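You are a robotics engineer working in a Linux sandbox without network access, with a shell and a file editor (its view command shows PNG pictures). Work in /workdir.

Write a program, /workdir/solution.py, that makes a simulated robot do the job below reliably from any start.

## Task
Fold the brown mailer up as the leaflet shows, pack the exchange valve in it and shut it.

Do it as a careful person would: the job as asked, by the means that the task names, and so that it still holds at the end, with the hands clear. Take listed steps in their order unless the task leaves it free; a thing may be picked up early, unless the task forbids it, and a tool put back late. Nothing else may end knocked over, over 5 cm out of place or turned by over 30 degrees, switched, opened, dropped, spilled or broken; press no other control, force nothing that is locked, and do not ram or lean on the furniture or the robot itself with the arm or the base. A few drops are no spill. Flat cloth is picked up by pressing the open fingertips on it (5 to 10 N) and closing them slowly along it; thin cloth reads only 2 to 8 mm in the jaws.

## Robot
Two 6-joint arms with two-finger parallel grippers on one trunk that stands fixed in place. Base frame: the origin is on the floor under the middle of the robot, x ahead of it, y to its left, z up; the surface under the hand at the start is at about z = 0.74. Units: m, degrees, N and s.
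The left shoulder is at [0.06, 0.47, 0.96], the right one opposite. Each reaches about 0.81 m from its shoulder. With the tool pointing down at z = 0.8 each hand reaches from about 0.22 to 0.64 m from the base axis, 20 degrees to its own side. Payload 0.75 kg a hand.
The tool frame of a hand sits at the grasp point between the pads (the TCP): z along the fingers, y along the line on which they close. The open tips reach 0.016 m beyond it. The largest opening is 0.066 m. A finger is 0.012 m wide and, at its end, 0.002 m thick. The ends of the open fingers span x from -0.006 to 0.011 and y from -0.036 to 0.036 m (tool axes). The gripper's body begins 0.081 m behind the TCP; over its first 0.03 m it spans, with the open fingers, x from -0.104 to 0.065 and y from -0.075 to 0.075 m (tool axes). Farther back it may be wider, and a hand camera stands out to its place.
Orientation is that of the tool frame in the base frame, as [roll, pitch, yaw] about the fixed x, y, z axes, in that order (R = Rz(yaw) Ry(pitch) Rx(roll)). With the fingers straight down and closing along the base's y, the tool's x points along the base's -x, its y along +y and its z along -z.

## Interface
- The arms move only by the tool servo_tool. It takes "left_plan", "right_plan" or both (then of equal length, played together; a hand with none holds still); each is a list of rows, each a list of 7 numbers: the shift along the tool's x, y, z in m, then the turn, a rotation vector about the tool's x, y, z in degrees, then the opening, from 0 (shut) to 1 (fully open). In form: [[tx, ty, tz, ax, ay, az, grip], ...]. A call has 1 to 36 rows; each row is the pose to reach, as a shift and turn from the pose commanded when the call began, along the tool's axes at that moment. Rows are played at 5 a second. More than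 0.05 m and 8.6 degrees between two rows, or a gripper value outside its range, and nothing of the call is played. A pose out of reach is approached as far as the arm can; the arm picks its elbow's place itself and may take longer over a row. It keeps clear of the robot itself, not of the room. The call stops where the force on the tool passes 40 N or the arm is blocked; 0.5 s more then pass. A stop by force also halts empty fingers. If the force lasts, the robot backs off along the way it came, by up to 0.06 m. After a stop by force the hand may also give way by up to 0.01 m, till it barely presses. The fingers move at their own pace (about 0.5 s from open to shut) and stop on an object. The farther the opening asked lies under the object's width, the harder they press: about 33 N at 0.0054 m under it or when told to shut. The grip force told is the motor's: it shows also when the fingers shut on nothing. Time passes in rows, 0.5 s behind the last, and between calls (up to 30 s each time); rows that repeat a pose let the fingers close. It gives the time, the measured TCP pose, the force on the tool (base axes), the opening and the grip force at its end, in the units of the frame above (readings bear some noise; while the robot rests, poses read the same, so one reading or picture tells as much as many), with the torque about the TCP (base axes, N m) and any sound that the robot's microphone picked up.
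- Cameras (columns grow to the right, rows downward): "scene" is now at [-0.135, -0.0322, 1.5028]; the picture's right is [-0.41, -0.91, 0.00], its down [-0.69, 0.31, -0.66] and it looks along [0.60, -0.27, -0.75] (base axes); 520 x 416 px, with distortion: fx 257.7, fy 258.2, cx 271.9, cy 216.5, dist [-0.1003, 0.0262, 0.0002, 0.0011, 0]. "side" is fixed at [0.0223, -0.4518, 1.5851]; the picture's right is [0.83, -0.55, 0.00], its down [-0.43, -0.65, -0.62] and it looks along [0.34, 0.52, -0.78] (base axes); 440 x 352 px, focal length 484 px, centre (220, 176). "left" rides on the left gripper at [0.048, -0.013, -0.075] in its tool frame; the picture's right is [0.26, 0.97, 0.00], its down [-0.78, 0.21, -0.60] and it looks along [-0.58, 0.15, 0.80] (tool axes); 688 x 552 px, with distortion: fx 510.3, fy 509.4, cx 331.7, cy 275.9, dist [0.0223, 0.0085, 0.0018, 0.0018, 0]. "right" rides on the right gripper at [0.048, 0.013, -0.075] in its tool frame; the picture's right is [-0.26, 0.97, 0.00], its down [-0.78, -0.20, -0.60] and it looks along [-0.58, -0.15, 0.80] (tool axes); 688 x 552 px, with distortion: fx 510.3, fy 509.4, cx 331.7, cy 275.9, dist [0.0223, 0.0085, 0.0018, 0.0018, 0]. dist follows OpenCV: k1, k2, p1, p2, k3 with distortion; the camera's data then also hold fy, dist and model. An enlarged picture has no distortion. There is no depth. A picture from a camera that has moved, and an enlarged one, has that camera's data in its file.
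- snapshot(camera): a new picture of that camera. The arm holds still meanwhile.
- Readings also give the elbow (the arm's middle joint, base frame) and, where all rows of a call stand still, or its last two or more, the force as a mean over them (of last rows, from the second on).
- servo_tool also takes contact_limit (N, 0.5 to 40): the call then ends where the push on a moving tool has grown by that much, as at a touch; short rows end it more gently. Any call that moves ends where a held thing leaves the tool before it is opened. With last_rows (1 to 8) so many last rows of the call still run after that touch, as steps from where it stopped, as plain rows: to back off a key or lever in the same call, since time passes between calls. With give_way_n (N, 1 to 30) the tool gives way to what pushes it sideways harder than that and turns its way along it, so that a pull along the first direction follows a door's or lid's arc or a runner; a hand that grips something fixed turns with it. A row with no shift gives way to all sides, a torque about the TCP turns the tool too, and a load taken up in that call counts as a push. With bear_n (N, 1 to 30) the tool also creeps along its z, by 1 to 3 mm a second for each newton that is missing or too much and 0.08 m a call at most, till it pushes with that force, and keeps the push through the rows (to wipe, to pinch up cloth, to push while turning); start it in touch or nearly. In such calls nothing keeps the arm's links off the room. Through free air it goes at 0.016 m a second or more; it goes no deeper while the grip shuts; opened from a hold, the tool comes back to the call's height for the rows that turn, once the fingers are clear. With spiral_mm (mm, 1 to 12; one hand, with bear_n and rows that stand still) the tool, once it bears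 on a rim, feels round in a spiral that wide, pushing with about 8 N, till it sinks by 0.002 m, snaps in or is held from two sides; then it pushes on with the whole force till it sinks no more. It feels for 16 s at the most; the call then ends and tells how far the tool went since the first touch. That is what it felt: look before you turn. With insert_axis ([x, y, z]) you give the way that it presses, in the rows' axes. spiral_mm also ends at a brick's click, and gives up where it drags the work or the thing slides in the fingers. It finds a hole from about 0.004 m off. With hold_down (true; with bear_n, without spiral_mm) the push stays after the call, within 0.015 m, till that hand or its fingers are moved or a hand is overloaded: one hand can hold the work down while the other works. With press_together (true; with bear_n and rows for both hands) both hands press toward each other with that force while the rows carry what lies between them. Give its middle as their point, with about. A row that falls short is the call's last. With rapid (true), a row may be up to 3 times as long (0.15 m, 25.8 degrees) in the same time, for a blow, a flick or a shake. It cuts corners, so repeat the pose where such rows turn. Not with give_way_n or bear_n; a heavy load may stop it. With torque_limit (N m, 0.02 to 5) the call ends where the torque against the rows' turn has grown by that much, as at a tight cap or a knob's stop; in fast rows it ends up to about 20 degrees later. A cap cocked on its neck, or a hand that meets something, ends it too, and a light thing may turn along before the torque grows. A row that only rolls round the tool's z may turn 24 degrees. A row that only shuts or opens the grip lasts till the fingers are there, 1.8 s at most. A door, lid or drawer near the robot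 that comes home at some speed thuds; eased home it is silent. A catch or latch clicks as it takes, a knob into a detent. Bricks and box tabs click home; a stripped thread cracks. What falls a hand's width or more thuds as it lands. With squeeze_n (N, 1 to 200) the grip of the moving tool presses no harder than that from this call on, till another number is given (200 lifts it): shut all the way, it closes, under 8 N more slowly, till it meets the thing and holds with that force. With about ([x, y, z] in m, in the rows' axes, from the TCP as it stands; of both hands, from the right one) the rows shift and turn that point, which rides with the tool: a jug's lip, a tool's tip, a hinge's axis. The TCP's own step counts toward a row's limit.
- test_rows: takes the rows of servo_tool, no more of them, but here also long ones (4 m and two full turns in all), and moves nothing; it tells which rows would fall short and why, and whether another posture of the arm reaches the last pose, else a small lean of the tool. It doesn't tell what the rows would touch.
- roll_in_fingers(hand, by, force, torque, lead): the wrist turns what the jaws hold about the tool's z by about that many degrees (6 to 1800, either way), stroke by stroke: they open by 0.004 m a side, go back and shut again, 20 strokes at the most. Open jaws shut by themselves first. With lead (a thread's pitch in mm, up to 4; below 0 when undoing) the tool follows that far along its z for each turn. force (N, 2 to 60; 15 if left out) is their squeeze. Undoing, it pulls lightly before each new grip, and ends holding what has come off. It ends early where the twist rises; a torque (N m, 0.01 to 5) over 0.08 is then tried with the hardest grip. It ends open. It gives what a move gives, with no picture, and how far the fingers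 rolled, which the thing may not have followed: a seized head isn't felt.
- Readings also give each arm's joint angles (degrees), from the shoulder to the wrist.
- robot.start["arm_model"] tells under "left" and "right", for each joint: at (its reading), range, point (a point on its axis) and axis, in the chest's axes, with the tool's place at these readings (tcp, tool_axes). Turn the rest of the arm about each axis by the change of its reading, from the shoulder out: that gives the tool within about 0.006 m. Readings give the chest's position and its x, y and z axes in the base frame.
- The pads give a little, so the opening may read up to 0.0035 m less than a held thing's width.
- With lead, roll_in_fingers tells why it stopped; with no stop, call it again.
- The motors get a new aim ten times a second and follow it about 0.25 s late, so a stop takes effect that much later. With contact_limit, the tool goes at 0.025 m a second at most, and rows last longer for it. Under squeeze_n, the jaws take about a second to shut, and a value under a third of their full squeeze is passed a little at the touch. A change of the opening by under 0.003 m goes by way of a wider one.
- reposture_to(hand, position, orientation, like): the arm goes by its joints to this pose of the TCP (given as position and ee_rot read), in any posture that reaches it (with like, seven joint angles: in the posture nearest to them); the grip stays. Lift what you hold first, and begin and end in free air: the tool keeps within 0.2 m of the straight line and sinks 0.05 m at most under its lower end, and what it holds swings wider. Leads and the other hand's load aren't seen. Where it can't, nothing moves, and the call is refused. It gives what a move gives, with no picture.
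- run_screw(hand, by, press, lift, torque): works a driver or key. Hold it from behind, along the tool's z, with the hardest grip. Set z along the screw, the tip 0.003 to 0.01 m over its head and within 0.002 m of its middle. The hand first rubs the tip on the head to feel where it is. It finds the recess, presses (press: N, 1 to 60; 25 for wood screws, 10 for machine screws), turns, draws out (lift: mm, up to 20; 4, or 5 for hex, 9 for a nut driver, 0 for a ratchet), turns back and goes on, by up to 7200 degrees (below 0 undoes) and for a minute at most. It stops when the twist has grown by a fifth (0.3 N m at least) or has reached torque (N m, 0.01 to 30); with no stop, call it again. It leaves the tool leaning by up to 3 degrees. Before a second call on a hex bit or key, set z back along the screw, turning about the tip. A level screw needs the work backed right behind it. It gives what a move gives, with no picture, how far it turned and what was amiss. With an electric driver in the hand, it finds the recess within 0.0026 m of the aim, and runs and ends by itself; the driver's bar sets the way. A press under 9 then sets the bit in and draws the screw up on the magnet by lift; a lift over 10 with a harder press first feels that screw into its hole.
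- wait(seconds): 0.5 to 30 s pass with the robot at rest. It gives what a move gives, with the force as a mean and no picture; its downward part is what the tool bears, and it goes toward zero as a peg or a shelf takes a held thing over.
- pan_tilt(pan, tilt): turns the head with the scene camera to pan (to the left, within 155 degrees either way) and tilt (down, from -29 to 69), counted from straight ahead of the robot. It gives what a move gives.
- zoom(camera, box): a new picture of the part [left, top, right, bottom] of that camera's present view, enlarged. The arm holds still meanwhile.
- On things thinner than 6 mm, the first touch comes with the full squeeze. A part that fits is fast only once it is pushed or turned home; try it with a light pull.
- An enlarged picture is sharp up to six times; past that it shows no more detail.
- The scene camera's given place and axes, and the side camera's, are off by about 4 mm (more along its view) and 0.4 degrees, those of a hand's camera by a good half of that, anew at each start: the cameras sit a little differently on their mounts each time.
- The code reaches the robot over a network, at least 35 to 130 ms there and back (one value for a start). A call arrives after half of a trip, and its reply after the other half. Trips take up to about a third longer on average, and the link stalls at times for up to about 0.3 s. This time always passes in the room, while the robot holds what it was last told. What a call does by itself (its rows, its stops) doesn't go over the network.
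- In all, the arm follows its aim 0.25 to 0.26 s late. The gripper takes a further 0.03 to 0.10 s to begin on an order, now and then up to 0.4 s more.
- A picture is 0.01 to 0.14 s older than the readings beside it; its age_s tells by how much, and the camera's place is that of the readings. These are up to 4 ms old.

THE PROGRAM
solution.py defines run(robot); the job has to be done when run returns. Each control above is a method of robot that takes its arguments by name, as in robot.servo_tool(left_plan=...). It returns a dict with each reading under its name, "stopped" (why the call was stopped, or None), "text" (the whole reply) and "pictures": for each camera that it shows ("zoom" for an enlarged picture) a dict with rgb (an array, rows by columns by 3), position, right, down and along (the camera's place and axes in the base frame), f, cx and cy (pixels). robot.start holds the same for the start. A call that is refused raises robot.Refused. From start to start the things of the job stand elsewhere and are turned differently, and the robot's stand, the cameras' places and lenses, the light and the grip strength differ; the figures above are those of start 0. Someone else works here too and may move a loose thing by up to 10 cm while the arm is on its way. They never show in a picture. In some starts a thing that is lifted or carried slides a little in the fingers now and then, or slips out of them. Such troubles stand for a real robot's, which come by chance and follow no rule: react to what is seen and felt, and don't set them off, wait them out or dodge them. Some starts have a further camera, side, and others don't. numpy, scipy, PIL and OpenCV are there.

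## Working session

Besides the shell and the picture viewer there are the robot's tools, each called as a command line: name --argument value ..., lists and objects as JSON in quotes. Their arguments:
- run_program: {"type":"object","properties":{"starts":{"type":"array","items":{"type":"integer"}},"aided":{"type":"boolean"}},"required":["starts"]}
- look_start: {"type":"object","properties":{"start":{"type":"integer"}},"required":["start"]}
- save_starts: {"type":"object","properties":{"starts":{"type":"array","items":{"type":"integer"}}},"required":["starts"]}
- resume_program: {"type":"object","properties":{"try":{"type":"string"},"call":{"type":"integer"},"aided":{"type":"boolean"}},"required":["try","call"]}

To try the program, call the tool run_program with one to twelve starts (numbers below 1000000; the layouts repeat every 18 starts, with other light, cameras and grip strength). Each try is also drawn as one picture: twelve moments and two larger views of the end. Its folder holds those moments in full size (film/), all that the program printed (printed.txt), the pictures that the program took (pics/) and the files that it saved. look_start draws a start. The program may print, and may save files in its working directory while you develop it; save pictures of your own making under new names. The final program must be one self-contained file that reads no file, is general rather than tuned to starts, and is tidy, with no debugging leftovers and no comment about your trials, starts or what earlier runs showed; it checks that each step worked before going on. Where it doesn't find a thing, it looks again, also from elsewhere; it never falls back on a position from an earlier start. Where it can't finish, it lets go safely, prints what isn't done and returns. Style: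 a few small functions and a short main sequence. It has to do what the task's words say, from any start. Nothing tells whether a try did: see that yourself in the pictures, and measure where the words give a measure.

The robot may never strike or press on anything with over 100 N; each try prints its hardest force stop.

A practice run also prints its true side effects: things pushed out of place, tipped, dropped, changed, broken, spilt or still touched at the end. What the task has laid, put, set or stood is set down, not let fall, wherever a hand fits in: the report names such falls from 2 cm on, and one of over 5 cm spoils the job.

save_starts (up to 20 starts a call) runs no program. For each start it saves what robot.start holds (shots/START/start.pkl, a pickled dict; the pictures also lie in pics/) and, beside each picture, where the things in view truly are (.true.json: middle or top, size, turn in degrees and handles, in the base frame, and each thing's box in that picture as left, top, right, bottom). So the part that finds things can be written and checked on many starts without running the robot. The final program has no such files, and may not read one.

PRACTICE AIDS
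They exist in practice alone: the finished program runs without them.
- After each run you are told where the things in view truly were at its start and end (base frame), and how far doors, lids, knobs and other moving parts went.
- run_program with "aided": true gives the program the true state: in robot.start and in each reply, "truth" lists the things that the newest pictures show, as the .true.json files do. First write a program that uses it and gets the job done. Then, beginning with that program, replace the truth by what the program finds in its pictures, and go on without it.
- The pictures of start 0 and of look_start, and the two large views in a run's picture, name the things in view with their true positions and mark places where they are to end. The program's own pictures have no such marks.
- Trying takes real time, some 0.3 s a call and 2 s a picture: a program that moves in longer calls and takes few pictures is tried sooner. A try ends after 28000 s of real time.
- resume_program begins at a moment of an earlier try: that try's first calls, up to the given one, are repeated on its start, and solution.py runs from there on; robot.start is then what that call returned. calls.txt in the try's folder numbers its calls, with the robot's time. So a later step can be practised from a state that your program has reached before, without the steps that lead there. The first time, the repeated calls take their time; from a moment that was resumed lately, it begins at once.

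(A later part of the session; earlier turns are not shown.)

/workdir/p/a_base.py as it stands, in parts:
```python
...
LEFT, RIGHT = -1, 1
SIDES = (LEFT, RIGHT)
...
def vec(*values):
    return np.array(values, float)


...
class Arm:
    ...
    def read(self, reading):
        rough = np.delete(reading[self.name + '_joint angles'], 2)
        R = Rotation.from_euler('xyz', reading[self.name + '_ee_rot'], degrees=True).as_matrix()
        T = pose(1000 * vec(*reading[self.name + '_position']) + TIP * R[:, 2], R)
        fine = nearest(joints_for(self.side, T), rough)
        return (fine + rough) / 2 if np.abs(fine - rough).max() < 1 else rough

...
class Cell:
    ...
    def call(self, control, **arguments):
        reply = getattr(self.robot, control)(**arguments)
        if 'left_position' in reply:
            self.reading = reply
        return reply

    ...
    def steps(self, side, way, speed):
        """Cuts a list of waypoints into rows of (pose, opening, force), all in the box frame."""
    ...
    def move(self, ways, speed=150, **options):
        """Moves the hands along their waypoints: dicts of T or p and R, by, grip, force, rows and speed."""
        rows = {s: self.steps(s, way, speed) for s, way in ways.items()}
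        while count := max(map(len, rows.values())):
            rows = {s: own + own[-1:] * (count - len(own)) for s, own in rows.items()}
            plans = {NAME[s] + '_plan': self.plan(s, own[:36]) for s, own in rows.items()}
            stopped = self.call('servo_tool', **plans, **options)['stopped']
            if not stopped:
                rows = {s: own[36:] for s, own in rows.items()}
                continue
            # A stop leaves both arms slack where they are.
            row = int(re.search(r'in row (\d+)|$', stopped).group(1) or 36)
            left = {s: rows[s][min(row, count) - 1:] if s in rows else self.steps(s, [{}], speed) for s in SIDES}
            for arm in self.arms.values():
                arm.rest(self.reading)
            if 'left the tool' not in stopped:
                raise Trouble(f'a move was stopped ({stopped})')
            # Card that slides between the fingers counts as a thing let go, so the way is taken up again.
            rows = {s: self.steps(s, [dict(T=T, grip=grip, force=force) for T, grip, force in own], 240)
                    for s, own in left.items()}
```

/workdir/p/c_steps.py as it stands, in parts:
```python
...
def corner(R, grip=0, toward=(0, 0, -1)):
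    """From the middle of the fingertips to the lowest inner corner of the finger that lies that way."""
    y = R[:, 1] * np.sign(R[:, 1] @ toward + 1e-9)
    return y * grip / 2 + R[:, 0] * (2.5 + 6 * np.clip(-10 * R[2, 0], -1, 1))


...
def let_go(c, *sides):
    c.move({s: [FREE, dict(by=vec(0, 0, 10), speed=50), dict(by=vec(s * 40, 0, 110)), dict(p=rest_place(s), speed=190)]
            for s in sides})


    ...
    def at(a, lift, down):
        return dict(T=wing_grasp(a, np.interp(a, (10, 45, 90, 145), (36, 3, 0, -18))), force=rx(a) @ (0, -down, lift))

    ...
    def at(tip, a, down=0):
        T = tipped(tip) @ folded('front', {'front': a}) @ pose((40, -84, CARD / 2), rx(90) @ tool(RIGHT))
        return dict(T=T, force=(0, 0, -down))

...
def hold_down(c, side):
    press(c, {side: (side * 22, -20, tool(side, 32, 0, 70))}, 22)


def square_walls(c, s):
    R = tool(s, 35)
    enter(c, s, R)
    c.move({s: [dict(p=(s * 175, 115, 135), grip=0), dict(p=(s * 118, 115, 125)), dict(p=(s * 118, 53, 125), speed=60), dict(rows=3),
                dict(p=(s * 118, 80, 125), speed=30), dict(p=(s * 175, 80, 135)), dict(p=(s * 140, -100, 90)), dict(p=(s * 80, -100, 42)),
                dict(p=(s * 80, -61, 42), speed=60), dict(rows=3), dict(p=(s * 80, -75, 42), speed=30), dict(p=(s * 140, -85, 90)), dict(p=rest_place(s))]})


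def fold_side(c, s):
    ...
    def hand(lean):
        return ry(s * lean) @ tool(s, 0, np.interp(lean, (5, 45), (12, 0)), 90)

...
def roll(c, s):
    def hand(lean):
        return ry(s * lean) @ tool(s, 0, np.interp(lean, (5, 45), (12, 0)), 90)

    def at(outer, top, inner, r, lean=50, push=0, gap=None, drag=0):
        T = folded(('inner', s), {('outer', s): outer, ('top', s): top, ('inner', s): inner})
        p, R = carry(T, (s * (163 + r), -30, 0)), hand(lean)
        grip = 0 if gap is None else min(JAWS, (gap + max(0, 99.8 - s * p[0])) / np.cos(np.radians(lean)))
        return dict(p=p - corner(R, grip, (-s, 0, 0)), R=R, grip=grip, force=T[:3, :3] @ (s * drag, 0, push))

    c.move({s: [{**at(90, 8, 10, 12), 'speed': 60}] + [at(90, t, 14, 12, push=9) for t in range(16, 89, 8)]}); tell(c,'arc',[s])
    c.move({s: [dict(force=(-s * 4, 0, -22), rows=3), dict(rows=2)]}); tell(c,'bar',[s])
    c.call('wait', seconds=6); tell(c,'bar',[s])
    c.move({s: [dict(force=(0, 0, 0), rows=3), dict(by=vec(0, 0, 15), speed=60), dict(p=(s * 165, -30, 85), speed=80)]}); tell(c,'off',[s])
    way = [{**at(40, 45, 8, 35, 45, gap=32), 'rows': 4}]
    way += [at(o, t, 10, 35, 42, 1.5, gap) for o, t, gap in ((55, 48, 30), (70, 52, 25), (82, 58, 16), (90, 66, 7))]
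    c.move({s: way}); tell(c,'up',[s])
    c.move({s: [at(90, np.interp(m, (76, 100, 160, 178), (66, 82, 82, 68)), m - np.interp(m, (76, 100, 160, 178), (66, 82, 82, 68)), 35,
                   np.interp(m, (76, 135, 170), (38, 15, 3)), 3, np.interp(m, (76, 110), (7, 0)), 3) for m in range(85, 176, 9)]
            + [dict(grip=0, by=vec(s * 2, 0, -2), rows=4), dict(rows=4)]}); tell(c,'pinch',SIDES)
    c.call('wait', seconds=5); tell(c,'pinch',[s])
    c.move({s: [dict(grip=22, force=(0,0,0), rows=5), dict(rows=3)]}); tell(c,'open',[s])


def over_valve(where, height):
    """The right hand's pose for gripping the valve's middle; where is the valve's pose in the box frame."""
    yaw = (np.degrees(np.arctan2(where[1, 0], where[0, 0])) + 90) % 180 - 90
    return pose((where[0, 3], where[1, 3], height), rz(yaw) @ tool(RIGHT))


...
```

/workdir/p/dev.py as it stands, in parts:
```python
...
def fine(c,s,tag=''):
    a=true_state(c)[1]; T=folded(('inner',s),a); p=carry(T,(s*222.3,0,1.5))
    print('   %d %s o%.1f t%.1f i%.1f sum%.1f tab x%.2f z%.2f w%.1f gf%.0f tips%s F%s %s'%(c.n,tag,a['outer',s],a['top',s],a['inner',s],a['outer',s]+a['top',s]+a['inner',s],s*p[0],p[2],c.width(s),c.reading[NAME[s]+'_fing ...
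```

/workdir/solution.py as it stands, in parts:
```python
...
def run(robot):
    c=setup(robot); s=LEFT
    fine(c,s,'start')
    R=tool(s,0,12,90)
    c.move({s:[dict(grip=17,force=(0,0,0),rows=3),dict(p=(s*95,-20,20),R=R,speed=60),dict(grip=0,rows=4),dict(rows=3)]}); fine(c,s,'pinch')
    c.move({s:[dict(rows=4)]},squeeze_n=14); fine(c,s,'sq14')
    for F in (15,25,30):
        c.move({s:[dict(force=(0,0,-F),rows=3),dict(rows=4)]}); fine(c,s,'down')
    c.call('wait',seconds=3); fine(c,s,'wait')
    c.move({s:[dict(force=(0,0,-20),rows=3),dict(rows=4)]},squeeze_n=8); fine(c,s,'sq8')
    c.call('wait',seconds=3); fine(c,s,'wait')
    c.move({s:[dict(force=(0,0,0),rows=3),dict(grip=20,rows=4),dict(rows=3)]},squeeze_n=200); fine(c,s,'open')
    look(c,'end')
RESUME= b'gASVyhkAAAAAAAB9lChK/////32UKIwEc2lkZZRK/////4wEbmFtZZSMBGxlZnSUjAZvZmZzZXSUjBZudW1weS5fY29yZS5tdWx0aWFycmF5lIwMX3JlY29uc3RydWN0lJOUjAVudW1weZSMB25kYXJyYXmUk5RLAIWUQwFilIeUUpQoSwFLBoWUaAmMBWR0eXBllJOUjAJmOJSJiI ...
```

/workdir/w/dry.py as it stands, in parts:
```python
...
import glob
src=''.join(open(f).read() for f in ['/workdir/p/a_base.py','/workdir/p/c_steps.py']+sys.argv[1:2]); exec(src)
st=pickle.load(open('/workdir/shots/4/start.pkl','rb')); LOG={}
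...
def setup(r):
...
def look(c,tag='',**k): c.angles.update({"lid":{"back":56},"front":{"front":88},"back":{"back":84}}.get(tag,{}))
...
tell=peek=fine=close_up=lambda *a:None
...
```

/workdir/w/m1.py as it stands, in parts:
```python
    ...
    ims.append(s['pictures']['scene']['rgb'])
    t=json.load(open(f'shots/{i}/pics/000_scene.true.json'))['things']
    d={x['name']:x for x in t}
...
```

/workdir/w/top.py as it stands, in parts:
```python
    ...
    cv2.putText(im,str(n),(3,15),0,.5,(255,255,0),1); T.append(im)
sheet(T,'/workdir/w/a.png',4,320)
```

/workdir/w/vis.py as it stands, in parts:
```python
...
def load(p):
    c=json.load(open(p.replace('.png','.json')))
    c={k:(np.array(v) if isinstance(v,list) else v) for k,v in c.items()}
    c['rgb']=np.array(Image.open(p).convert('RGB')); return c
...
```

```bash
cd /workdir && python - <<'E'
s=open('p/c_steps.py').read()
a=s.index("    c.call('wait', seconds=5); tell(c,'pinch',[s])"); b=s.index("def over_valve")
s=s[:a]+'''    fine(c,s,'pinch')
    c.move({s: [dict(grip=16, force=(0, 0, 0), rows=2), dict(p=(s * 95, -20, 22), R=hand(0), speed=60), dict(grip=0, rows=3), dict(rows=6)]}); fine(c,s,'low')
    c.move({s: [dict(rows=3), dict(force=(0, 0, -18), rows=3), dict(by=vec(0, 0, -10), speed=10), dict(rows=3)]}, squeeze_n=14); fine(c,s,'slid')
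    c.move({s: [dict(force=(0, 0, 0), rows=3), dict(grip=20, rows=3), dict(rows=2)]}, squeeze_n=200); fine(c,s,'open')
    R = hand(45)
    p = vec(s * 89, -10, 62) - corner(R, 0, (-s, 0, 0))
    c.move({s: [dict(by=vec(0, 0, 70), speed=100), dict(p=p + (0, 0, 20), R=R, grip=0), dict(p=p, speed=40), dict(force=(0, 0, -25), rows=4), dict(rows=10)]}); fine(c,s,'pressed')
    let_go(c, s); fine(c,s,'off')


'''+s[b:]
open('p/c_steps.py','w').write(s)
E
cat > p/e5.py <<'E'
def run(robot):
    c=setup(robot)
    for s in SIDES:
        hold_down(c,-s); look(c,'held')
        square_walls(c,s); look(c,'squared')
        fold_side(c,s); let_go(c,-s); look(c,'side')
E
python w/dry.py p/e5.py 38 91; ./mk p/e5.py 38 91; cat runs/038_start4/printed.txt | tail -8; sed -n 85,95p runs/038_start4/calls.txt | cut -c1-150
```

```text
hold_down 1 N q1max 45 q3 34..43 q4 29..58 q5 -160..-134 q2max 115 step 4 slab 110 table 40 hands 289   
square_walls -1 N q1max 50 q3 41..67 q4 36..74 q5 -105..-79 q2max 118 step 8 slab 92 table 88 hands 93   LID 0 [-118, 74, 125]
fold_side -1 F q1max 54 q3 -166..-97 q4 -79..-38 q5 -51..37 q2max 110 step 10 slab 122 table 7 hands 23 rail-rail at [-95, -20, 30]  LID 4 [-95, -20, 12]
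fold_side 1 N q1max 45 q3 43..43 q4 29..29 q5 -143..-143 q2max 85 step 0 slab 110 table 40 hands 181   
let_go 1 N q1max 45 q3 34..43 q4 29..58 q5 -160..-134 q2max 115 step 5 slab 110 table 40 hands 298   
hold_down -1 N q1max 46 q3 40..50 q4 41..72 q5 -168..-146 q2max 100 step 4 slab 118 table 41 hands 300   
square_walls 1 N q1max 40 q3 37..67 q4 22..58 q5 -97..-76 q2max 123 step 6 slab 70 table 88 hands 92   LID 0 [118, 74, 125]
fold_side 1 F q1max 52 q3 -170..-85 q4 -80..-32 q5 -63..47 q2max 125 step 14 slab 86 table 7 hands 24 rail-rail at [95, -20, 22]  LID 4 [95, -20, 12]
fold_side -1 N q1max 46 q3 50..50 q4 41..41 q5 -154..-154 q2max 83 step 0 slab 118 table 41 hands 182   
let_go -1 N q1max 46 q3 40..50 q4 41..72 q5 -168..-146 q2max 100 step 4 slab 118 table 41 hands 300   
97 pried box [432.0, 10.0, -94.5] front=70 back=77 Lfe=85 Lbe=80 Lt=14 Li=32 Lw=2 Rfe=92 Rbe=79 |l err[-3, 0, -1] F[-8, 1, 3] w40.4 |r err[0, 0, -1] F[12, -3, 23] w0.0
99 free box [432.0, 10.0, -94.7] front=70 back=77 Lfe=85 Lbe=80 Li=12 Lw=2 Rfe=92 Rbe=79
100 outer up box [433.0, 10.0, -94.8] front=70 back=76 Lfe=92 Lbe=91 Lo=91 Lt=8 Li=24 Lw=2 Rfe=92 Rbe=79 |l err[-1, 0, -1] F[-3, -4, 1] w0.6
101 roll box [433.0, 10.0, -94.8] front=69 back=75 Lfe=96 Lbe=95 Lo=92 Lt=24 Li=62 Lw=2 Rfe=92 Rbe=79 |l err[-1, 4, 3] F[-2, -2, 3] w53.1
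103 roll box [433.0, 10.0, -94.8] front=70 back=74 Lfe=96 Lbe=98 Lo=92 Lt=20 Li=101 Lw=2 Rfe=92 Rbe=79 |l err[1, 5, 14] F[-6, -8, 14] w37.6
105 roll box [433.0, 10.0, -94.8] front=70 back=74 Lfe=92 Lbe=92 Lo=91 Lt=18 Li=107 Lw=2 Rfe=92 Rbe=79 |l err[12, 6, 24] F[1, -1, 13] w34.3
107 pinch box [433.0, 10.0, -94.8] front=70 back=74 Lfe=89 Lbe=90 Lo=90 Lt=18 Li=109 Lw=2 Rfe=92 Rbe=79 |l err[11, 6, 24] F[1, 0, 13] w33.8
110 side box [433.0, 12.0, -94.9] front~71 back~74 Lfe=85 Lbe=80 Lo=49 Lt=10 Li=60 Lw=2 Rfe=92 Rbe=79
85 258.9 s servo_tool
86 262.0 s reposture_to
87 268.8 s servo_tool
88 275.4 s wait
89 278.9 s servo_tool
90 281.8 s servo_tool
91 281.9 s zoom
92 283.2 s reposture_to
93 287.4 s servo_tool
94 291.4 s reposture_to
95 294.4 s servo_tool
```

resume_program --try "038_start4" --call 91 --aided true

```text
start 4: the program crashed; ended at 442 s after 53 calls; force stops 0; side effects: mailer is still touched; picture: runs/053_start4/film.png
truly, at the start (base frame, m): brown mailer middle [0.32, 0.021, 0.741], turned -83.0 degrees; exchange valve middle [0.491, -0.175, 0.763], turned 6.0 degrees; brown mailer inside top [0.324, 0.021, 0.743], turned -83.0 degrees; brown mailer right wall top middle [0.339, -0.138, 0.741], turned to 0.0 degrees (shut 90.0, open 0.0); brown mailer right inner wall middle [0.342, -0.17, 0.741], turned to 0.0 degrees (shut 90.0, open 0.0); brown mailer right outer wall middle [0.335, -0.106, 0.741], turned to -0.0 degrees (shut 90.0, open 0.0); brown mailer right front ear middle [0.248, -0.109, 0.741], turned to -0.0 degrees (shut 90.0, open 0.0); brown mailer left outer wall middle [0.306, 0.148, 0.741], turned to -0.0 degrees (shut 90.0, open 0.0); brown mailer left back ear middle [0.393, 0.151, 0.741], turned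 to 0.0 degrees (shut 90.0, open 0.0); brown mailer left wall top middle [0.302, 0.18, 0.741], turned to 0.0 degrees (shut 90.0, open 0.0); brown mailer right back ear middle [0.42, -0.09, 0.741], turned to 0.0 degrees (shut 90.0, open 0.0); brown mailer left inner wall middle [0.299, 0.211, 0.741], turned to 0.0 degrees (shut 90.0, open 0.0); brown mailer left front ear middle [0.221, 0.131, 0.741], turned to -0.0 degrees (shut 90.0, open 0.0); brown mailer back wall middle [0.408, 0.031, 0.741], turned to -0.0 degrees (shut 90.0, open 0.0); brown mailer front wall middle [0.233, 0.011, 0.741], turned to 0.0 degrees (shut 90.0, open 0.0); brown mailer left lid wing middle [0.483, 0.148, 0.741], turned to 0.0 degrees (shut 90.0, open 0.0)
truly, at the end (base frame, m): brown mailer middle [0.44, 0.008, 0.741], turned -94.0 degrees; exchange valve middle [0.578, -0.278, 0.763], turned -91.0 degrees; brown mailer inside top [0.444, 0.008, 0.743], turned -94.0 degrees; brown mailer right wall top middle [0.433, -0.087, 0.801], turned to 73.8 degrees (shut 90.0, open 0.0); brown mailer right front ear middle [0.398, -0.084, 0.771], turned to 89.4 degrees (shut 90.0, open 0.0); brown mailer right inner wall middle [0.434, -0.08, 0.773], turned to 98.1 degrees (shut 90.0, open 0.0); brown mailer right outer wall middle [0.433, -0.09, 0.771], turned to 89.2 degrees (shut 90.0, open 0.0); brown mailer front wall middle [0.379, 0.013, 0.77], turned to 85.6 degrees (shut 90.0, open 0.0); brown mailer right back ear middle [0.467, -0.089, 0.77], turned to 89.4 degrees (shut 90.0, open 0.0); brown mailer left front ear middle [0.412, 0.106, 0.771], turned to 89.5 degrees (shut 90.0, open 0.0); brown mailer left inner wall middle [0.447, 0.099, 0.771], turned to 90.5 degrees (shut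 90.0, open 0.0); brown mailer left outer wall middle [0.447, 0.107, 0.771], turned to 89.5 degrees (shut 90.0, open 0.0); brown mailer left wall top middle [0.447, 0.103, 0.8], turned to 88.8 degrees (shut 90.0, open 0.0); brown mailer left back ear middle [0.481, 0.101, 0.77], turned to 89.5 degrees (shut 90.0, open 0.0); brown mailer back wall middle [0.5, 0.004, 0.771], turned to 87.3 degrees (shut 90.0, open 0.0); brown mailer right lid wing middle [0.495, -0.104, 0.858], turned to 1.4 degrees (shut 90.0, open 0.0)
truly, parts that move: brown mailer right wall top turns from 90 (shut) to 0 (open) degrees: 0 at the start, 0 to 97.1 on the way, 73.8 at the end; brown mailer right inner wall turns from 90 (shut) to 0 (open) degrees: 0 at the start, -0.1 to 98.1 on the way, 98.1 at the end; brown mailer right outer wall turns from 90 (shut) to 0 (open) degrees: -0 at the start, -0.1 to 90.6 on the way, 89.2 at the end; brown mailer right front ear turns from 90 (shut) to 0 (open) degrees: -0 at the start, -23.4 to 156.8 on the way, 89.4 at the end; brown mailer left outer wall turns from 90 (shut) to 0 (open) degrees: -0 at the start, -0.1 to 91.3 on the way, 89.5 at the end; brown mailer left back ear turns from 90 (shut) to 0 (open) degrees: 0 at the start, -14.9 to 137.8 on the way, 89.5 at the end; brown mailer left wall top turns from 90 (shut) to 0 (open) degrees: 0 at the start, -1.5 to 90.1 on the way, 88.8 at the end; brown mailer right back ear turns from 90 (shut) to 0 (open) degrees: 0 at the start, -1.5 to 136.8 on the way, 89.4 at the end
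 24] w0.0
136 bar box [438.0, 9.0, -95.0] front=86 back=87 Lfe=90 Lbe=90 Lo=90 Lt=89 Li=90 Lw~2 Rfe=91 Rbe=92 Ro=90 Rt=97 Ri=13 |r err[0, 0, -2] F[8, -3, 22] w0.0
137 off box [438.0, 9.0, -94.8] front=86 back=87 Lfe=90 Lbe=90 Lo=90 Lt=89 Li=90 Lw~2 Rfe=90 Rbe=85 Ro=51 Rt=56 Ri=6 |r err[0, 0, 0] F[-1, 3, -2] w0.0
138 up box [439.0, 9.0, -94.8] front=86 back=87 Lfe=90 Lbe=90 Lo=90 Lt=89 Li=90 Lw~2 Rfe=90 Rbe=88 Ro=76 Rt=83 Ri=9 |r err[2, 1, -1] F[2, -2, 2] w64.9
139 pinch box [439.0, 9.0, -95.0] front=86 back=87 Lfe=90 Lbe=90 Lo=90 Lt=89 Li=90 Lw~2 Rfe=89 Rbe=89 Ro=89 Rt=96 Ri=65 |l err[1, 0, 0] F[-3, -2, 27] w0.0 |r err[-6, 3, 2] F[-8, 3, 2] w18.8
   139 pinch o89.0 t95.8 i65.3 sum250.1 tab x72.55 z3.28 w18.8 gf29 tips[89.7, -35.8, 28.7] F[-8, 3, 2] 
   140 low o90.3 t89.4 i72.3 sum252.0 tab x73.07 z3.24 w18.8 gf28 tips[88.9, -32.3, 29.2] F[11, -11, 11] 
   141 slid o90.1 t89.3 i72.7 sum252.1 tab x73.37 z3.24 w22.4 gf16 tips[87.8, -28.7, 19.3] F[4, -7, 27] 
   142 open o90.3 t85.5 i77.8 sum253.6 tab x74.67 z3.20 w21.8 gf8 tips[87.8, -28.5, 18.6] F[1, -4, 11] 
Traceback (most recent call last):
  File "solution.py", line 653, in run
    fold_side(c,s); let_go(c,-s); look(c,'side')
    ~~~~~~~~~^^^^^
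  File "solution.py", line 601, in fold_side
    roll(c,s)
    ~~~~^^^^^
  File "solution.py", line 630, in roll
    c.move({s: [dict(by=vec(0, 0, 70), speed=100), dict(p=p + (0, 0, 20), R=R, grip=0), dict(p=p, speed=40), dict(force=(0, 0, -25), rows=4), dict(rows=10)]}); fine(c,s,'pressed')
    ~~~~~~^^^^^^^^^^^^^^^^^^^^^^^^^^^^^^^^^^^^^^^^^^^^^^^^^^^^^^^^^^^^^^^^^^^^^^^^^^^^^^^^^^^^^^^^^^^^^^^^^^^^^^^^^^^^^^^^^^^^^^^^^^^^^^^^^^^^^^^^^^^^^^^^^^^^
  File "solution.py", line 290, in move
    stopped = self.call('servo_tool', **plans, **options)['stopped']
              ~~~~~~~~~^^^^^^^^^^^^^^^^^^^^^^^^^^^^^^^^^^
  File "solution.py", line 315, in call_
    r=_call(self,control,**a); self.n=getattr(self,'n',0)+1
  File "solution.py", line 227, in call
    reply = getattr(self.robot, control)(**arguments)
Refused: row 1 steps farther than a row can; nothing moved
```

```bash
cd /workdir && grep -v '^ *File\|^ *\^\|^ *~' runs/053_start4/printed.txt | cut -c1-190 | sed 's/box \[[^]]*\]//' | head -42; python - <<'E'
import pickle
S=pickle.load(open('/workdir/runs/053_start4/states.pkl','rb'))
for n in range(138,146):
    if (n,'r') in S: r=S[n,'r']; print(n,r.get('stopped'),r.get('time_s'))
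E
tail -8 runs/053_start4/calls.txt
```

```text
92 resumed  front~70 back~77 Lfe=85 Lbe=80 Lw=2 Rfe=92 Rbe=79
95 held  front=70 back=77 Lfe=85 Lbe=80 Lw~2 Rfe=92 Rbe=79
99 squared  front=87 back=83 Lfe=85 Lbe=80 Lw~2 Rfe=92 Rbe=79
102 push 1.5  front=87 back=83 Lfe=85 Lbe=80 Lw=2 Rfe=92 Rbe=79 |l err[-1, -1, 0] F[-10, -4, 2] w41.4 |r err[2, 2, -1] F[14, -2, 26] w0.0
103 pried  front=87 back=83 Lfe=85 Lbe=80 Lt=14 Li=32 Lw=2 Rfe=92 Rbe=79 |l err[-3, 0, -2] F[-9, 0, 4] w40.0 |r err[2, 3, -1] F[14, -3, 25] w0.0
105 free  front=87 back=83 Lfe=85 Lbe=80 Li=11 Lw=2 Rfe=92 Rbe=79
106 outer up  front=86 back=80 Lfe=90 Lbe=90 Lo=90 Lt=9 Li=24 Lw=2 Rfe=92 Rbe=79 |l err[0, 0, -1] F[-2, -4, 2] w0.2
107 arc  front=86 back=81 Lfe=94 Lbe=95 Lo=91 Lt=73 Li=36 Lw=2 Rfe=92 Rbe=79 |l err[0, 1, 1] F[-2, -5, 13] w0.2
108 bar  front=85 back=82 Lfe=105 Lbe=98 Lo=91 Lt=78 Li=31 Lw=2 Rfe=92 Rbe=79 |l err[1, 1, 1] F[-5, -5, 24] w0.2
109 bar  front=86 back=83 Lfe=103 Lbe=97 Lo=91 Lt=82 Li=26 Lw=2 Rfe=92 Rbe=79 |l err[1, 1, 0] F[-7, -5, 24] w0.2
110 off  front=86 back=83 Lfe=85 Lbe=82 Lo=52 Lt=47 Li=16 Lw=2 Rfe=92 Rbe=79 |l err[-1, 1, 1] F[1, 4, -2] w0.2
111 up  front=85 back=81 Lfe=88 Lbe=87 Lo=79 Lt=70 Li=23 Lw=2 Rfe=92 Rbe=79 |l err[0, -1, -2] F[-2, -2, 2] w64.4
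112 pinch  front=85 back=83 Lfe=89 Lbe=90 Lo=89 Lt=73 Li=99 Lw=2 Rfe=92 Rbe=79 |l err[1, 3, 3] F[3, 1, 10] w12.5 |r err[1, 3, -1] F[6, -1, 25] w0.0
   112 pinch o89.3 t73.3 i99.1 sum261.7 tab x84.15 z2.89 w12.5 gf29 tips[-94.8, -35.0, 29.7] F[3, 1, 10] 
   113 low o90.2 t68.7 i111.3 sum270.2 tab x92.15 z2.68 w8.5 gf23 tips[-96.7, -22.9, 21.9] F[-5, -9, 3] 
   [heard: click, click]
   114 slid o90.2 t79.7 i100.7 sum270.6 tab x92.22 z1.46 w8.5 gf14 tips[-96.8, -20.7, 8.7] F[-1, -2, 18] 
   115 open o89.6 t78.5 i100.7 sum268.8 tab x91.01 z1.67 w19.7 gf0 tips[-95.6, -19.2, 7.5] F[-1, 0, 0] 
   116 pressed o89.7 t90.1 i90.4 sum270.2 tab x92.21 z0.32 w0.0 gf23 tips[-90.1, -11.5, 60.4] F[2, 2, 25] 
   117 off o89.5 t89.3 i90.0 sum268.8 tab x90.97 z0.45 w0.0 gf23 tips[-291.3, -13.3, 202.6] F[0, 1, -1] 
119 side  front~85 back~84 Lfe=90 Lbe=90 Lo=90 Lt=89 Li=90 Lw=2 Rfe=92 Rbe=79
122 held  front=85 back=84 Lfe=90 Lbe=90 Lo=90 Lt=89 Li=90 Lw=2 Rfe=92 Rbe=79
126 squared  front=85 back=91 Lfe=90 Lbe=90 Lo=90 Lt=89 Li=90 Lw=2 Rfe=92 Rbe=79
129 push 1.6  front=85 back=91 Lfe=90 Lbe=90 Lo=90 Lt=89 Li=90 Lw~2 Rfe=92 Rbe=79 |l err[1, -2, 0] F[-10, -5, 26] w0.0 |r err[-1, 1, 1] F[11, -1, 7] w40.5
130 pried  front=85 back=91 Lfe=90 Lbe=90 Lo=90 Lt=89 Li=90 Lw~2 Rfe=92 Rbe=79 Rt=22 Ri=18 |l err[1, -1, 0] F[-10, -6, 27] w0.0 |r err[4, 1, -4] F[9, 0, 2] w40.8
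132 free  front=85 back=91 Lfe=90 Lbe=90 Lo=90 Lt=89 Li=90 Lw~2 Rfe=92 Rbe=79 Rt=6 Ri=3
133 outer up  front=85 back=87 Lfe=90 Lbe=90 Lo=90 Lt=89 Li=90 Lw~2 Rfe=92 Rbe=89 Ro=88 Rt=19 Ri=11 |r err[2, 1, 1] F[3, -1, 2] w0.0
134 arc  front=85 back=87 Lfe=90 Lbe=90 Lo=90 Lt=89 Li=90 Lw~2 Rfe=93 Rbe=90 Ro=90 Rt=94 Ri=15 |r err[0, 0, -1] F[4, -4, 13] w0.0
135 bar  front=86 back=87 Lfe=90 Lbe=90 Lo=90 Lt=89 Li=90 Lw~2 Rfe=93 Rbe=92 Ro=91 Rt=96 Ri=14 |r err[0, 0, -2] F[8, -4, 24] w0.0
136 bar  front=86 back=87 Lfe=90 Lbe=90 Lo=90 Lt=89 Li=90 Lw~2 Rfe=91 Rbe=92 Ro=90 Rt=97 Ri=13 |r err[0, 0, -2] F[8, -3, 22] w0.0
137 off  front=86 back=87 Lfe=90 Lbe=90 Lo=90 Lt=89 Li=90 Lw~2 Rfe=90 Rbe=85 Ro=51 Rt=56 Ri=6 |r err[0, 0, 0] F[-1, 3, -2] w0.0
138 up  front=86 back=87 Lfe=90 Lbe=90 Lo=90 Lt=89 Li=90 Lw~2 Rfe=90 Rbe=88 Ro=76 Rt=83 Ri=9 |r err[2, 1, -1] F[2, -2, 2] w64.9
139 pinch  front=86 back=87 Lfe=90 Lbe=90 Lo=90 Lt=89 Li=90 Lw~2 Rfe=89 Rbe=89 Ro=89 Rt=96 Ri=65 |l err[1, 0, 0] F[-3, -2, 27] w0.0 |r err[-6, 3, 2] F[-8, 3, 2] w18.8
   139 pinch o89.0 t95.8 i65.3 sum250.1 tab x72.55 z3.28 w18.8 gf29 tips[89.7, -35.8, 28.7] F[-8, 3, 2] 
   140 low o90.3 t89.4 i72.3 sum252.0 tab x73.07 z3.24 w18.8 gf28 tips[88.9, -32.3, 29.2] F[11, -11, 11] 
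   141 slid o90.1 t89.3 i72.7 sum252.1 tab x73.37 z3.24 w22.4 gf16 tips[87.8, -28.7, 19.3] F[4, -7, 27] 
   142 open o90.3 t85.5 i77.8 sum253.6 tab x74.67 z3.20 w21.8 gf8 tips[87.8, -28.5, 18.6] F[1, -4, 11] 
Traceback (most recent call last):
138 None 427.2
139 None 431.8
140 None 435.1
141 None 438.5
142 None 440.7
143 stopped in row 4 (right hand): the held thing left the tool; the commanded pose is now the measured one 442.0
136 422.1 s wait
137 424.9 s servo_tool
138 427.2 s servo_tool
139 431.8 s servo_tool
140 435.1 s servo_tool
141 438.5 s servo_tool
142 440.7 s servo_tool
143 442.0 s servo_tool
```

```bash
cd /workdir && python - <<'E'
s=open('p/a_base.py').read()
s=s.replace("""            rows = {s: self.steps(s, [dict(T=T, grip=grip, force=force) for T, grip, force in own], 240)
                    for s, own in left.items()}""","""            rows = {s: self.steps(s, [{}] + [dict(T=T, grip=grip, force=force) for T, grip, force in own], 200)
                    for s, own in left.items()}""")
open('p/a_base.py','w').write(s)
s=open('p/c_steps.py').read()
a=s.index("    c.move({s: [at(90, np.interp(m, (76, 100, 160"); b=s.index("    c.move({s: [dict(rows=3), dict(force=(0, 0, -18)")
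s=s[:a]+'''    way = []
    for m in range(85, 176, 9):
        top = np.interp(m, (76, 100, 155, 178), (66, 86, 86, 68))
        way.append(at(90, top, m - top, np.interp(m, (105, 150), (35, 45)), np.interp(m, (76, 130), (38, 0)), 3,
                      np.interp(m, (76, 110), (7, 0))))
    c.move({s: way + [dict(grip=0, by=vec(s * 2, 0, 1), rows=4), dict(rows=8)]}); fine(c,s,'pinch')
'''+s[b:]
s=s.replace("dict(by=vec(0, 0, -10), speed=10), dict(rows=3)]}, squeeze_n=14)","dict(by=vec(0, 0, -7), speed=10), dict(rows=3)]}, squeeze_n=14)")
open('p/c_steps.py','w').write(s)
E
cat > p/e5.py <<'E'
def run(robot):
    c=setup(robot); s=RIGHT
    roll(c,s); let_go(c,-s); look(c,'side')
E
python w/dry.py p/e5.py 53 133; ./mk p/e5.py 53 133
```

```text
roll 1 F q1max 51 q3 -169..-88 q4 -78..-32 q5 -40..49 q2max 120 step 15 slab 99 table 59 hands 13 rail-rail at [80, -38, 37]  
let_go -1 N q1max 47 q3 40..49 q4 43..74 q5 -169..-148 q2max 97 step 4 slab 124 table 41 hands 300   
```

resume_program --try "053_start4" --call 133 --aided true

```text
start 4: the program ran to its end; ended at 453 s after 13 calls; force stops 0; side effects: none; picture: runs/054_start4/film.png
truly, at the start (base frame, m): brown mailer middle [0.32, 0.021, 0.741], turned -83.0 degrees; exchange valve middle [0.491, -0.175, 0.763], turned 6.0 degrees; brown mailer inside top [0.324, 0.021, 0.743], turned -83.0 degrees; brown mailer right wall top middle [0.339, -0.138, 0.741], turned to 0.0 degrees (shut 90.0, open 0.0); brown mailer right inner wall middle [0.342, -0.17, 0.741], turned to 0.0 degrees (shut 90.0, open 0.0); brown mailer right outer wall middle [0.335, -0.106, 0.741], turned to -0.0 degrees (shut 90.0, open 0.0); brown mailer right front ear middle [0.248, -0.109, 0.741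], turned to -0.0 degrees (shut 90.0, open 0.0); brown mailer left outer wall middle [0.306, 0.148, 0.741], turned to -0.0 degrees (shut 90.0, open 0.0); brown mailer left back ear middle [0.393, 0.151, 0.741], turned to 0.0 degrees (shut 90.0, open 0.0); brown mailer left wall top middle [0.302, 0.18, 0.741], turned to 0.0 degrees (shut 90.0, open 0.0); brown mailer right back ear middle [0.42, -0.09, 0.741], turned to 0.0 degrees (shut 90.0, open 0.0); brown mailer left inner wall middle [0.299, 0.211, 0.741], turned to 0.0 degrees (shut 90.0, open 0.0); brown mailer left front ear middle [0.221, 0.131, 0.741], turned to -0.0 degrees (shut 90.0, open 0.0); brown mailer back wall middle [0.408, 0.031, 0.741], turned to -0.0 degrees (shut 90.0, open 0.0); brown mailer front wall middle [0.233, 0.011, 0.741], turned to 0.0 degrees (shut 90.0, open 0.0); brown mailer left lid wing middle [0.483, 0.148, 0.741], turned to 0.0 degrees (shut 90.0, open 0.0)
truly, at the end (base frame, m): brown mailer middle [0.437, 0.009, 0.741], turned -94.0 degrees; exchange valve middle [0.578, -0.278, 0.763], turned -91.0 degrees; brown mailer inside top [0.441, 0.009, 0.743], turned -94.0 degrees; brown mailer left lid wing middle [0.51, 0.112, 0.858], turned to 2.2 degrees (shut 90.0, open 0.0); brown mailer right lid wing middle [0.495, -0.104, 0.858], turned to 1.3 degrees (shut 90.0, open 0.0); brown mailer right wall top middle [0.431, -0.086, 0.799], turned to 93.7 degrees (shut 90.0, open 0.0); brown mailer left wall top middle [0.444, 0.104, 0.8], turned to 89.0 degrees (shut 90.0, open 0.0); brown mailer right outer wall middle [0.43, -0.089, 0.771], turned to 89.5 degrees (shut 90.0, open 0.0); brown mailer right front ear middle [0.396, -0.084, 0.771], turned to 89.5 degrees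 (shut 90.0, open 0.0); brown mailer left outer wall middle [0.444, 0.107, 0.771], turned to 89.5 degrees (shut 90.0, open 0.0); brown mailer left front ear middle [0.409, 0.106, 0.771], turned to 89.5 degrees (shut 90.0, open 0.0); brown mailer right inner wall middle [0.431, -0.082, 0.771], turned to 85.6 degrees (shut 90.0, open 0.0); brown mailer left inner wall middle [0.444, 0.1, 0.771], turned to 90.3 degrees (shut 90.0, open 0.0); brown mailer right back ear middle [0.465, -0.088, 0.771], turned to 89.5 degrees (shut 90.0, open 0.0); brown mailer left back ear middle [0.479, 0.101, 0.771], turned to 89.5 degrees (shut 90.0, open 0.0); brown mailer tuck flap middle [0.508, 0.004, 0.939], turned to 0.1 degrees (shut 90.0, open 0.0)
truly, parts that move: brown mailer right wall top turns from 90 (shut) to 0 (open) degrees: 0 at the start, 0 to 95 on the way, 93.7 at the end; brown mailer right inner wall turns from 90 (shut) to 0 (open) degrees: 0 at the start, 0 to 111.8 on the way, 85.6 at the end; brown mailer right outer wall turns from 90 (shut) to 0 (open) degrees: -0 at the start, -0 to 90.6 on the way, 89.5 at the end; brown mailer right front ear turns from 90 (shut) to 0 (open) degrees: -0 at the start, -0 to 94.9 on the way, 89.5 at the end; brown mailer left outer wall turns from 90 (shut) to 0 (open) degrees: -0 at the start, -0 to 91.3 on the way, 89.5 at the end; brown mailer left back ear turns from 90 (shut) to 0 (open) degrees: 0 at the start, 0 to 97.6 on the way, 89.5 at the end; brown mailer left wall top turns from 90 (shut) to 0 (open) degrees: 0 at the start, -1.5 to 90.1 on the way, 89 at the end; brown mailer right back ear turns from 90 (shut) to 0 (open) degrees: 0 at the start, 0 to 93 on the way, 89.5 at the end
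134 resumed box [438.0, 9.0, -94.7] front=85 back=87 Lfe=90 Lbe=90 Lo=90 Lt=89 Li=90 Lw~2 Rfe=92 Rbe=89 Ro=88 Rt=19 Ri=11
135 arc box [438.0, 9.0, -94.7] front=85 back=87 Lfe=90 Lbe=90 Lo=90 Lt=89 Li=90 Lw~2 Rfe=94 Rbe=90 Ro=90 Rt=94 Ri=15 |r err[0, 0, -1] F[1, -3, 12] w0.0
136 bar box [438.0, 9.0, -94.7] front=86 back=87 Lfe=90 Lbe=90 Lo=90 Lt=89 Li=90 Lw~2 Rfe=95 Rbe=91 Ro=90 Rt=95 Ri=15 |r err[0, -1, -2] F[8, -3, 23] w0.0
137 bar box [438.0, 9.0, -95.0] front=86 back=87 Lfe=90 Lbe=90 Lo=90 Lt=89 Li=90 Lw~2 Rfe=94 Rbe=93 Ro=91 Rt=95 Ri=15 |r err[-1, 0, -1] F[7, -3, 24] w0.0
138 off box [438.0, 9.0, -94.8] front=86 back=87 Lfe=90 Lbe=90 Lo=90 Lt=89 Li=90 Lw~2 Rfe=92 Rbe=85 Ro=51 Rt=55 Ri=6 |r err[0, 0, 0] F[-2, 3, -1] w0.0
139 up box [439.0, 9.0, -94.8] front=86 back=87 Lfe=90 Lbe=90 Lo=90 Lt=89 Li=90 Lw~2 Rfe=92 Rbe=88 Ro=76 Rt=83 Ri=9 |r err[1, 1, -1] F[2, -3, 1] w64.8
   140 pinch o90.0 t68.2 i111.8 sum270.0 tab x92.17 z2.75 w8.0 gf28 tips[94.5, -34.9, 26.2] F[-6, 4, 0] 
   [heard: click, click]
   141 slid o89.6 t82.7 i97.7 sum270.0 tab x92.17 z1.18 w8.9 gf14 tips[94.6, -35.9, 13.3] F[-2, 1, 19] 
   142 open o89.5 t82.6 i96.7 sum268.8 tab x91.03 z1.22 w19.8 gf0 tips[97.3, -38.2, 10.4] F[-1, 2, 0] 
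   143 pressed o89.6 t95.0 i85.5 sum270.1 tab x92.23 z-0.23 w0.2 gf22 tips[89.1, -13.6, 59.5] F[1, -2, 25] 
   144 off o89.5 t94.9 i85.5 sum269.9 tab x92.12 z-0.21 w0.2 gf22 tips[289.9, -14.1, 198.8] F[-2, 4, 0] 
146 side box [437.0, 9.0, -94.1] front~86 back~86 Lfe=90 Lbe=90 Lo=90 Lt=89 Li=90 Lw=2 Rfe=90 Rbe=90 Ro=90 Rt=94 Ri=86
```

```bash
cd /workdir
cat w/clear.py; python - <<'E'
import cv2,numpy as np,json,glob
a=cv2.imread('/workdir/w/leaf.png'); print(a.shape)
ims=[]
for n in (0,4,9,11):
    for cam in ('right','side','scene'):
        f=glob.glob(f'/workdir/shots/{n}/pics/*_{cam}.png')
        if not f: continue
        t=json.load(open(f[0].replace('.png','.true.json')))
        t=t if isinstance(t,list) else t.get('things',t)
        for x in t:
            if x['name']=='exchange valve':
                b=x['box']; print(n,cam,x)
                im=cv2.imread(f[0]); cx,cy=(b[0]+b[2])//2,(b[1]+b[3])//2; r=int(max(b[2]-b[0],b[3]-b[1])*.65)
                ims.append(cv2.resize(cv2.getRectSubPix(im,(2*r,2*r),(float(cx),float(cy))),(300,300),interpolation=cv2.INTER_CUBIC))
ims=(ims+[ims[0]*0]*8)[:8]
S=np.vstack([np.hstack(ims[:4]),np.hstack(ims[4:])])
a=cv2.resize(a,(int(a.shape[1]*600/a.shape[0]),600)); a=np.pad(a,((0,0),(0,max(0,1200-a.shape[1])),(0,0)))[:,:1200]
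cv2.imwrite('/workdir/w/a.png',np.vstack([a,S]))
E
```

```text
import sys; sys.path.insert(0,'/workdir/p')
from a_base import *
def blk(x0,x1,y0,y1,d0,d1,s=5):
    g=np.stack(np.meshgrid(*[np.linspace(a,b,max(2,int(abs(b-a)/s)+1)) for a,b in((x0,x1),(y0,y1),(-d0,-d1))]),-1).reshape(-1,3); return g
def gripper(side,g):
    fing=np.vstack([blk(max(-28,-3.5-.36*d),min(28,8.5+.29*d),s*(g/2+min(7,.105*d)),s*(g/2+min(28,2+.4*d)),d,d,4) for d in range(30,91,4) for s in(1,-1)])
    tip=np.vstack([blk(-3.5-.36*d,8.5+.29*d,s*(g/2+.105*d),s*(g/2+2+.4*d),d,d,3) for d in range(0,30,3) for s in(1,-1)])
    return dict(tip=tip,fing=fing,rail=blk(-18,29,-75,75,90,116),cam=blk(29,62,13*side-11,13*side+11,87,107),mount=blk(-115,-38,-21,21,110,155),wrist=blk(-38,25,-26,26,116,235,8))
def cloud(side,T,g,box):
    P={k:carry(T,v) for k,v in gripper(side,g).items()}
    q=joints_for(side,box@T)[0]; pts=carry(np.linalg.inv(box),chain(side,q)[1])
    ax=np.linspace(pts[2],pts[3],30); P['arm']=np.vstack([ax+d*25*e for e in np.eye(3) for d in(1,-1)])
    return P,q
def pdist(P,name,ang):
    L=carry(np.linalg.inv(folded(name,ang)),P); o=PANELS[name][3]; a=o; b=np.roll(o,-1,0); p=L[:,None,:2]
    t=np.clip(((p-a)*(b-a)).sum(-1)/((b-a)**2).sum(-1),0,1); d=np.linalg.norm(p-a-t[...,None]*(b-a),axis=-1).min(1)
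    ins=(((a[:,1]>p[...,1])!=(b[:,1]>p[...,1]))&(p[...,0]<(b[:,0]-a[:,0])*(p[...,1]-a[:,1])/(b[:,1]-a[:,1]+1e-9)+a[:,0])).sum(1)%2
    return np.hypot(np.where(ins,0,d),np.maximum(abs(L[:,2]-1.5)-1.5,0)).min()
def report(tag,ang,hands,box=place(375,20,-90),lim=14,leaf=None,quiet=False):
    out=[]; C={}; qs=''
    for s,(T,g) in hands.items():
        try: C[s],q=cloud(s,T,g,box)
        except Trouble: out.append('%s UNREACHABLE'%NAME[s]); continue
        qs+=' q%s%s'%(NAME[s][0],np.round(q).astype(int).tolist())
        for k,P in C[s].items():
            W=carry(box,P); D={}
            if k not in('tip',): D['table']=P[:,2].min()
            D['slab']=np.hypot(np.maximum(W[:,0]-176,0),np.maximum(W[:,2]-835,0)).min()
            if leaf: D['leaf']=((leaf-W[:,0])*.94+(W[:,2]-740)*.34).min()
            if k!='tip':
                for n in PANELS:
                    if abs(folded(n,ang)-np.eye(4)).max()>.01: D[n if isinstance(n,str) else NAME[n[1]][0].upper()+n[0]]=pdist(P,n,ang)
            out+=['%s.%s-%s %d'%(NAME[s][0],k,n,d) for n,d in D.items() if d<(lim if k!='fing' else min(lim,6))]
    if len(C)==2:
        t={k:cKDTree(v) for k,v in C[RIGHT].items()}
        d=min((t[b].query(P)[0].min(),a,b) for a,P in C[LEFT].items() for b in t)
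        if d[0]<45: out.append('HANDS %d %s-%s'%d)
    print(tag,'' if quiet else qs,'|',', '.join(out))
(1200, 1560, 3)
0 right {'name': 'exchange valve', 'centre': [0.435, -0.263, 0.763], 'size': [0.132, 0.05, 0.046], 'yaw': -63.0, 'tilt': 0, 'foot_top_z': [0.74, 0.786], 'box': [321, -7, 567, 147]}
0 side {'name': 'exchange valve', 'centre': [0.435, -0.263, 0.763], 'size': [0.132, 0.05, 0.046], 'yaw': -63.0, 'tilt': 0, 'foot_top_z': [0.74, 0.786], 'box': [312, 259, 376, 307]}
0 scene {'name': 'exchange valve', 'centre': [0.435, -0.263, 0.763], 'size': [0.132, 0.05, 0.046], 'yaw': -63.0, 'tilt': 0, 'foot_top_z': [0.74, 0.786], 'box': [249, 205, 281, 240]}
4 right {'name': 'exchange valve', 'centre': [0.491, -0.175, 0.763], 'size': [0.132, 0.05, 0.046], 'yaw': 6.0, 'tilt': 0, 'foot_top_z': [0.74, 0.786], 'box': [293, 148, 411, 330]}
4 side {'name': 'exchange valve', 'centre': [0.491, -0.175, 0.763], 'size': [0.132, 0.05, 0.046], 'yaw': 6.0, 'tilt': 0, 'foot_top_z': [0.74, 0.786], 'box': [111, 140, 173, 190]}
4 scene {'name': 'exchange valve', 'centre': [0.491, -0.175, 0.763], 'size': [0.132, 0.05, 0.046], 'yaw': 6.0, 'tilt': 0, 'foot_top_z': [0.74, 0.786], 'box': [235, 136, 261, 170]}
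9 right {'name': 'exchange valve', 'centre': [0.255, -0.172, 0.763], 'size': [0.132, 0.05, 0.046], 'yaw': 132.0, 'tilt': 0, 'foot_top_z': [0.74, 0.786], 'box': [133, -5, 241, 105]}
9 side {'name': 'exchange valve', 'centre': [0.255, -0.172, 0.763], 'size': [0.132, 0.05, 0.046], 'yaw': 132.0, 'tilt': 0, 'foot_top_z': [0.74, 0.786], 'box': [255, 282, 341, 329]}
9 scene {'name': 'exchange valve', 'centre': [0.255, -0.172, 0.763], 'size': [0.132, 0.05, 0.046], 'yaw': 132.0, 'tilt': 0, 'foot_top_z': [0.74, 0.786], 'box': [305, 260, 343, 290]}
11 right {'name': 'exchange valve', 'centre': [0.441, -0.13, 0.763], 'size': [0.132, 0.05, 0.046], 'yaw': -17.0, 'tilt': 0, 'foot_top_z': [0.74, 0.786], 'box': [154, 248, 236, 432]}
11 side {'name': 'exchange valve', 'centre': [0.441, -0.13, 0.763], 'size': [0.132, 0.05, 0.046], 'yaw': -17.0, 'tilt': 0, 'foot_top_z': [0.74, 0.786], 'box': [241, 119, 282, 152]}
11 scene {'name': 'exchange valve', 'centre': [0.441, -0.13, 0.763], 'size': [0.132, 0.05, 0.046], 'yaw': -17.0, 'tilt': 0, 'foot_top_z': [0.74, 0.786], 'box': [332, 180, 361, 218]}
```

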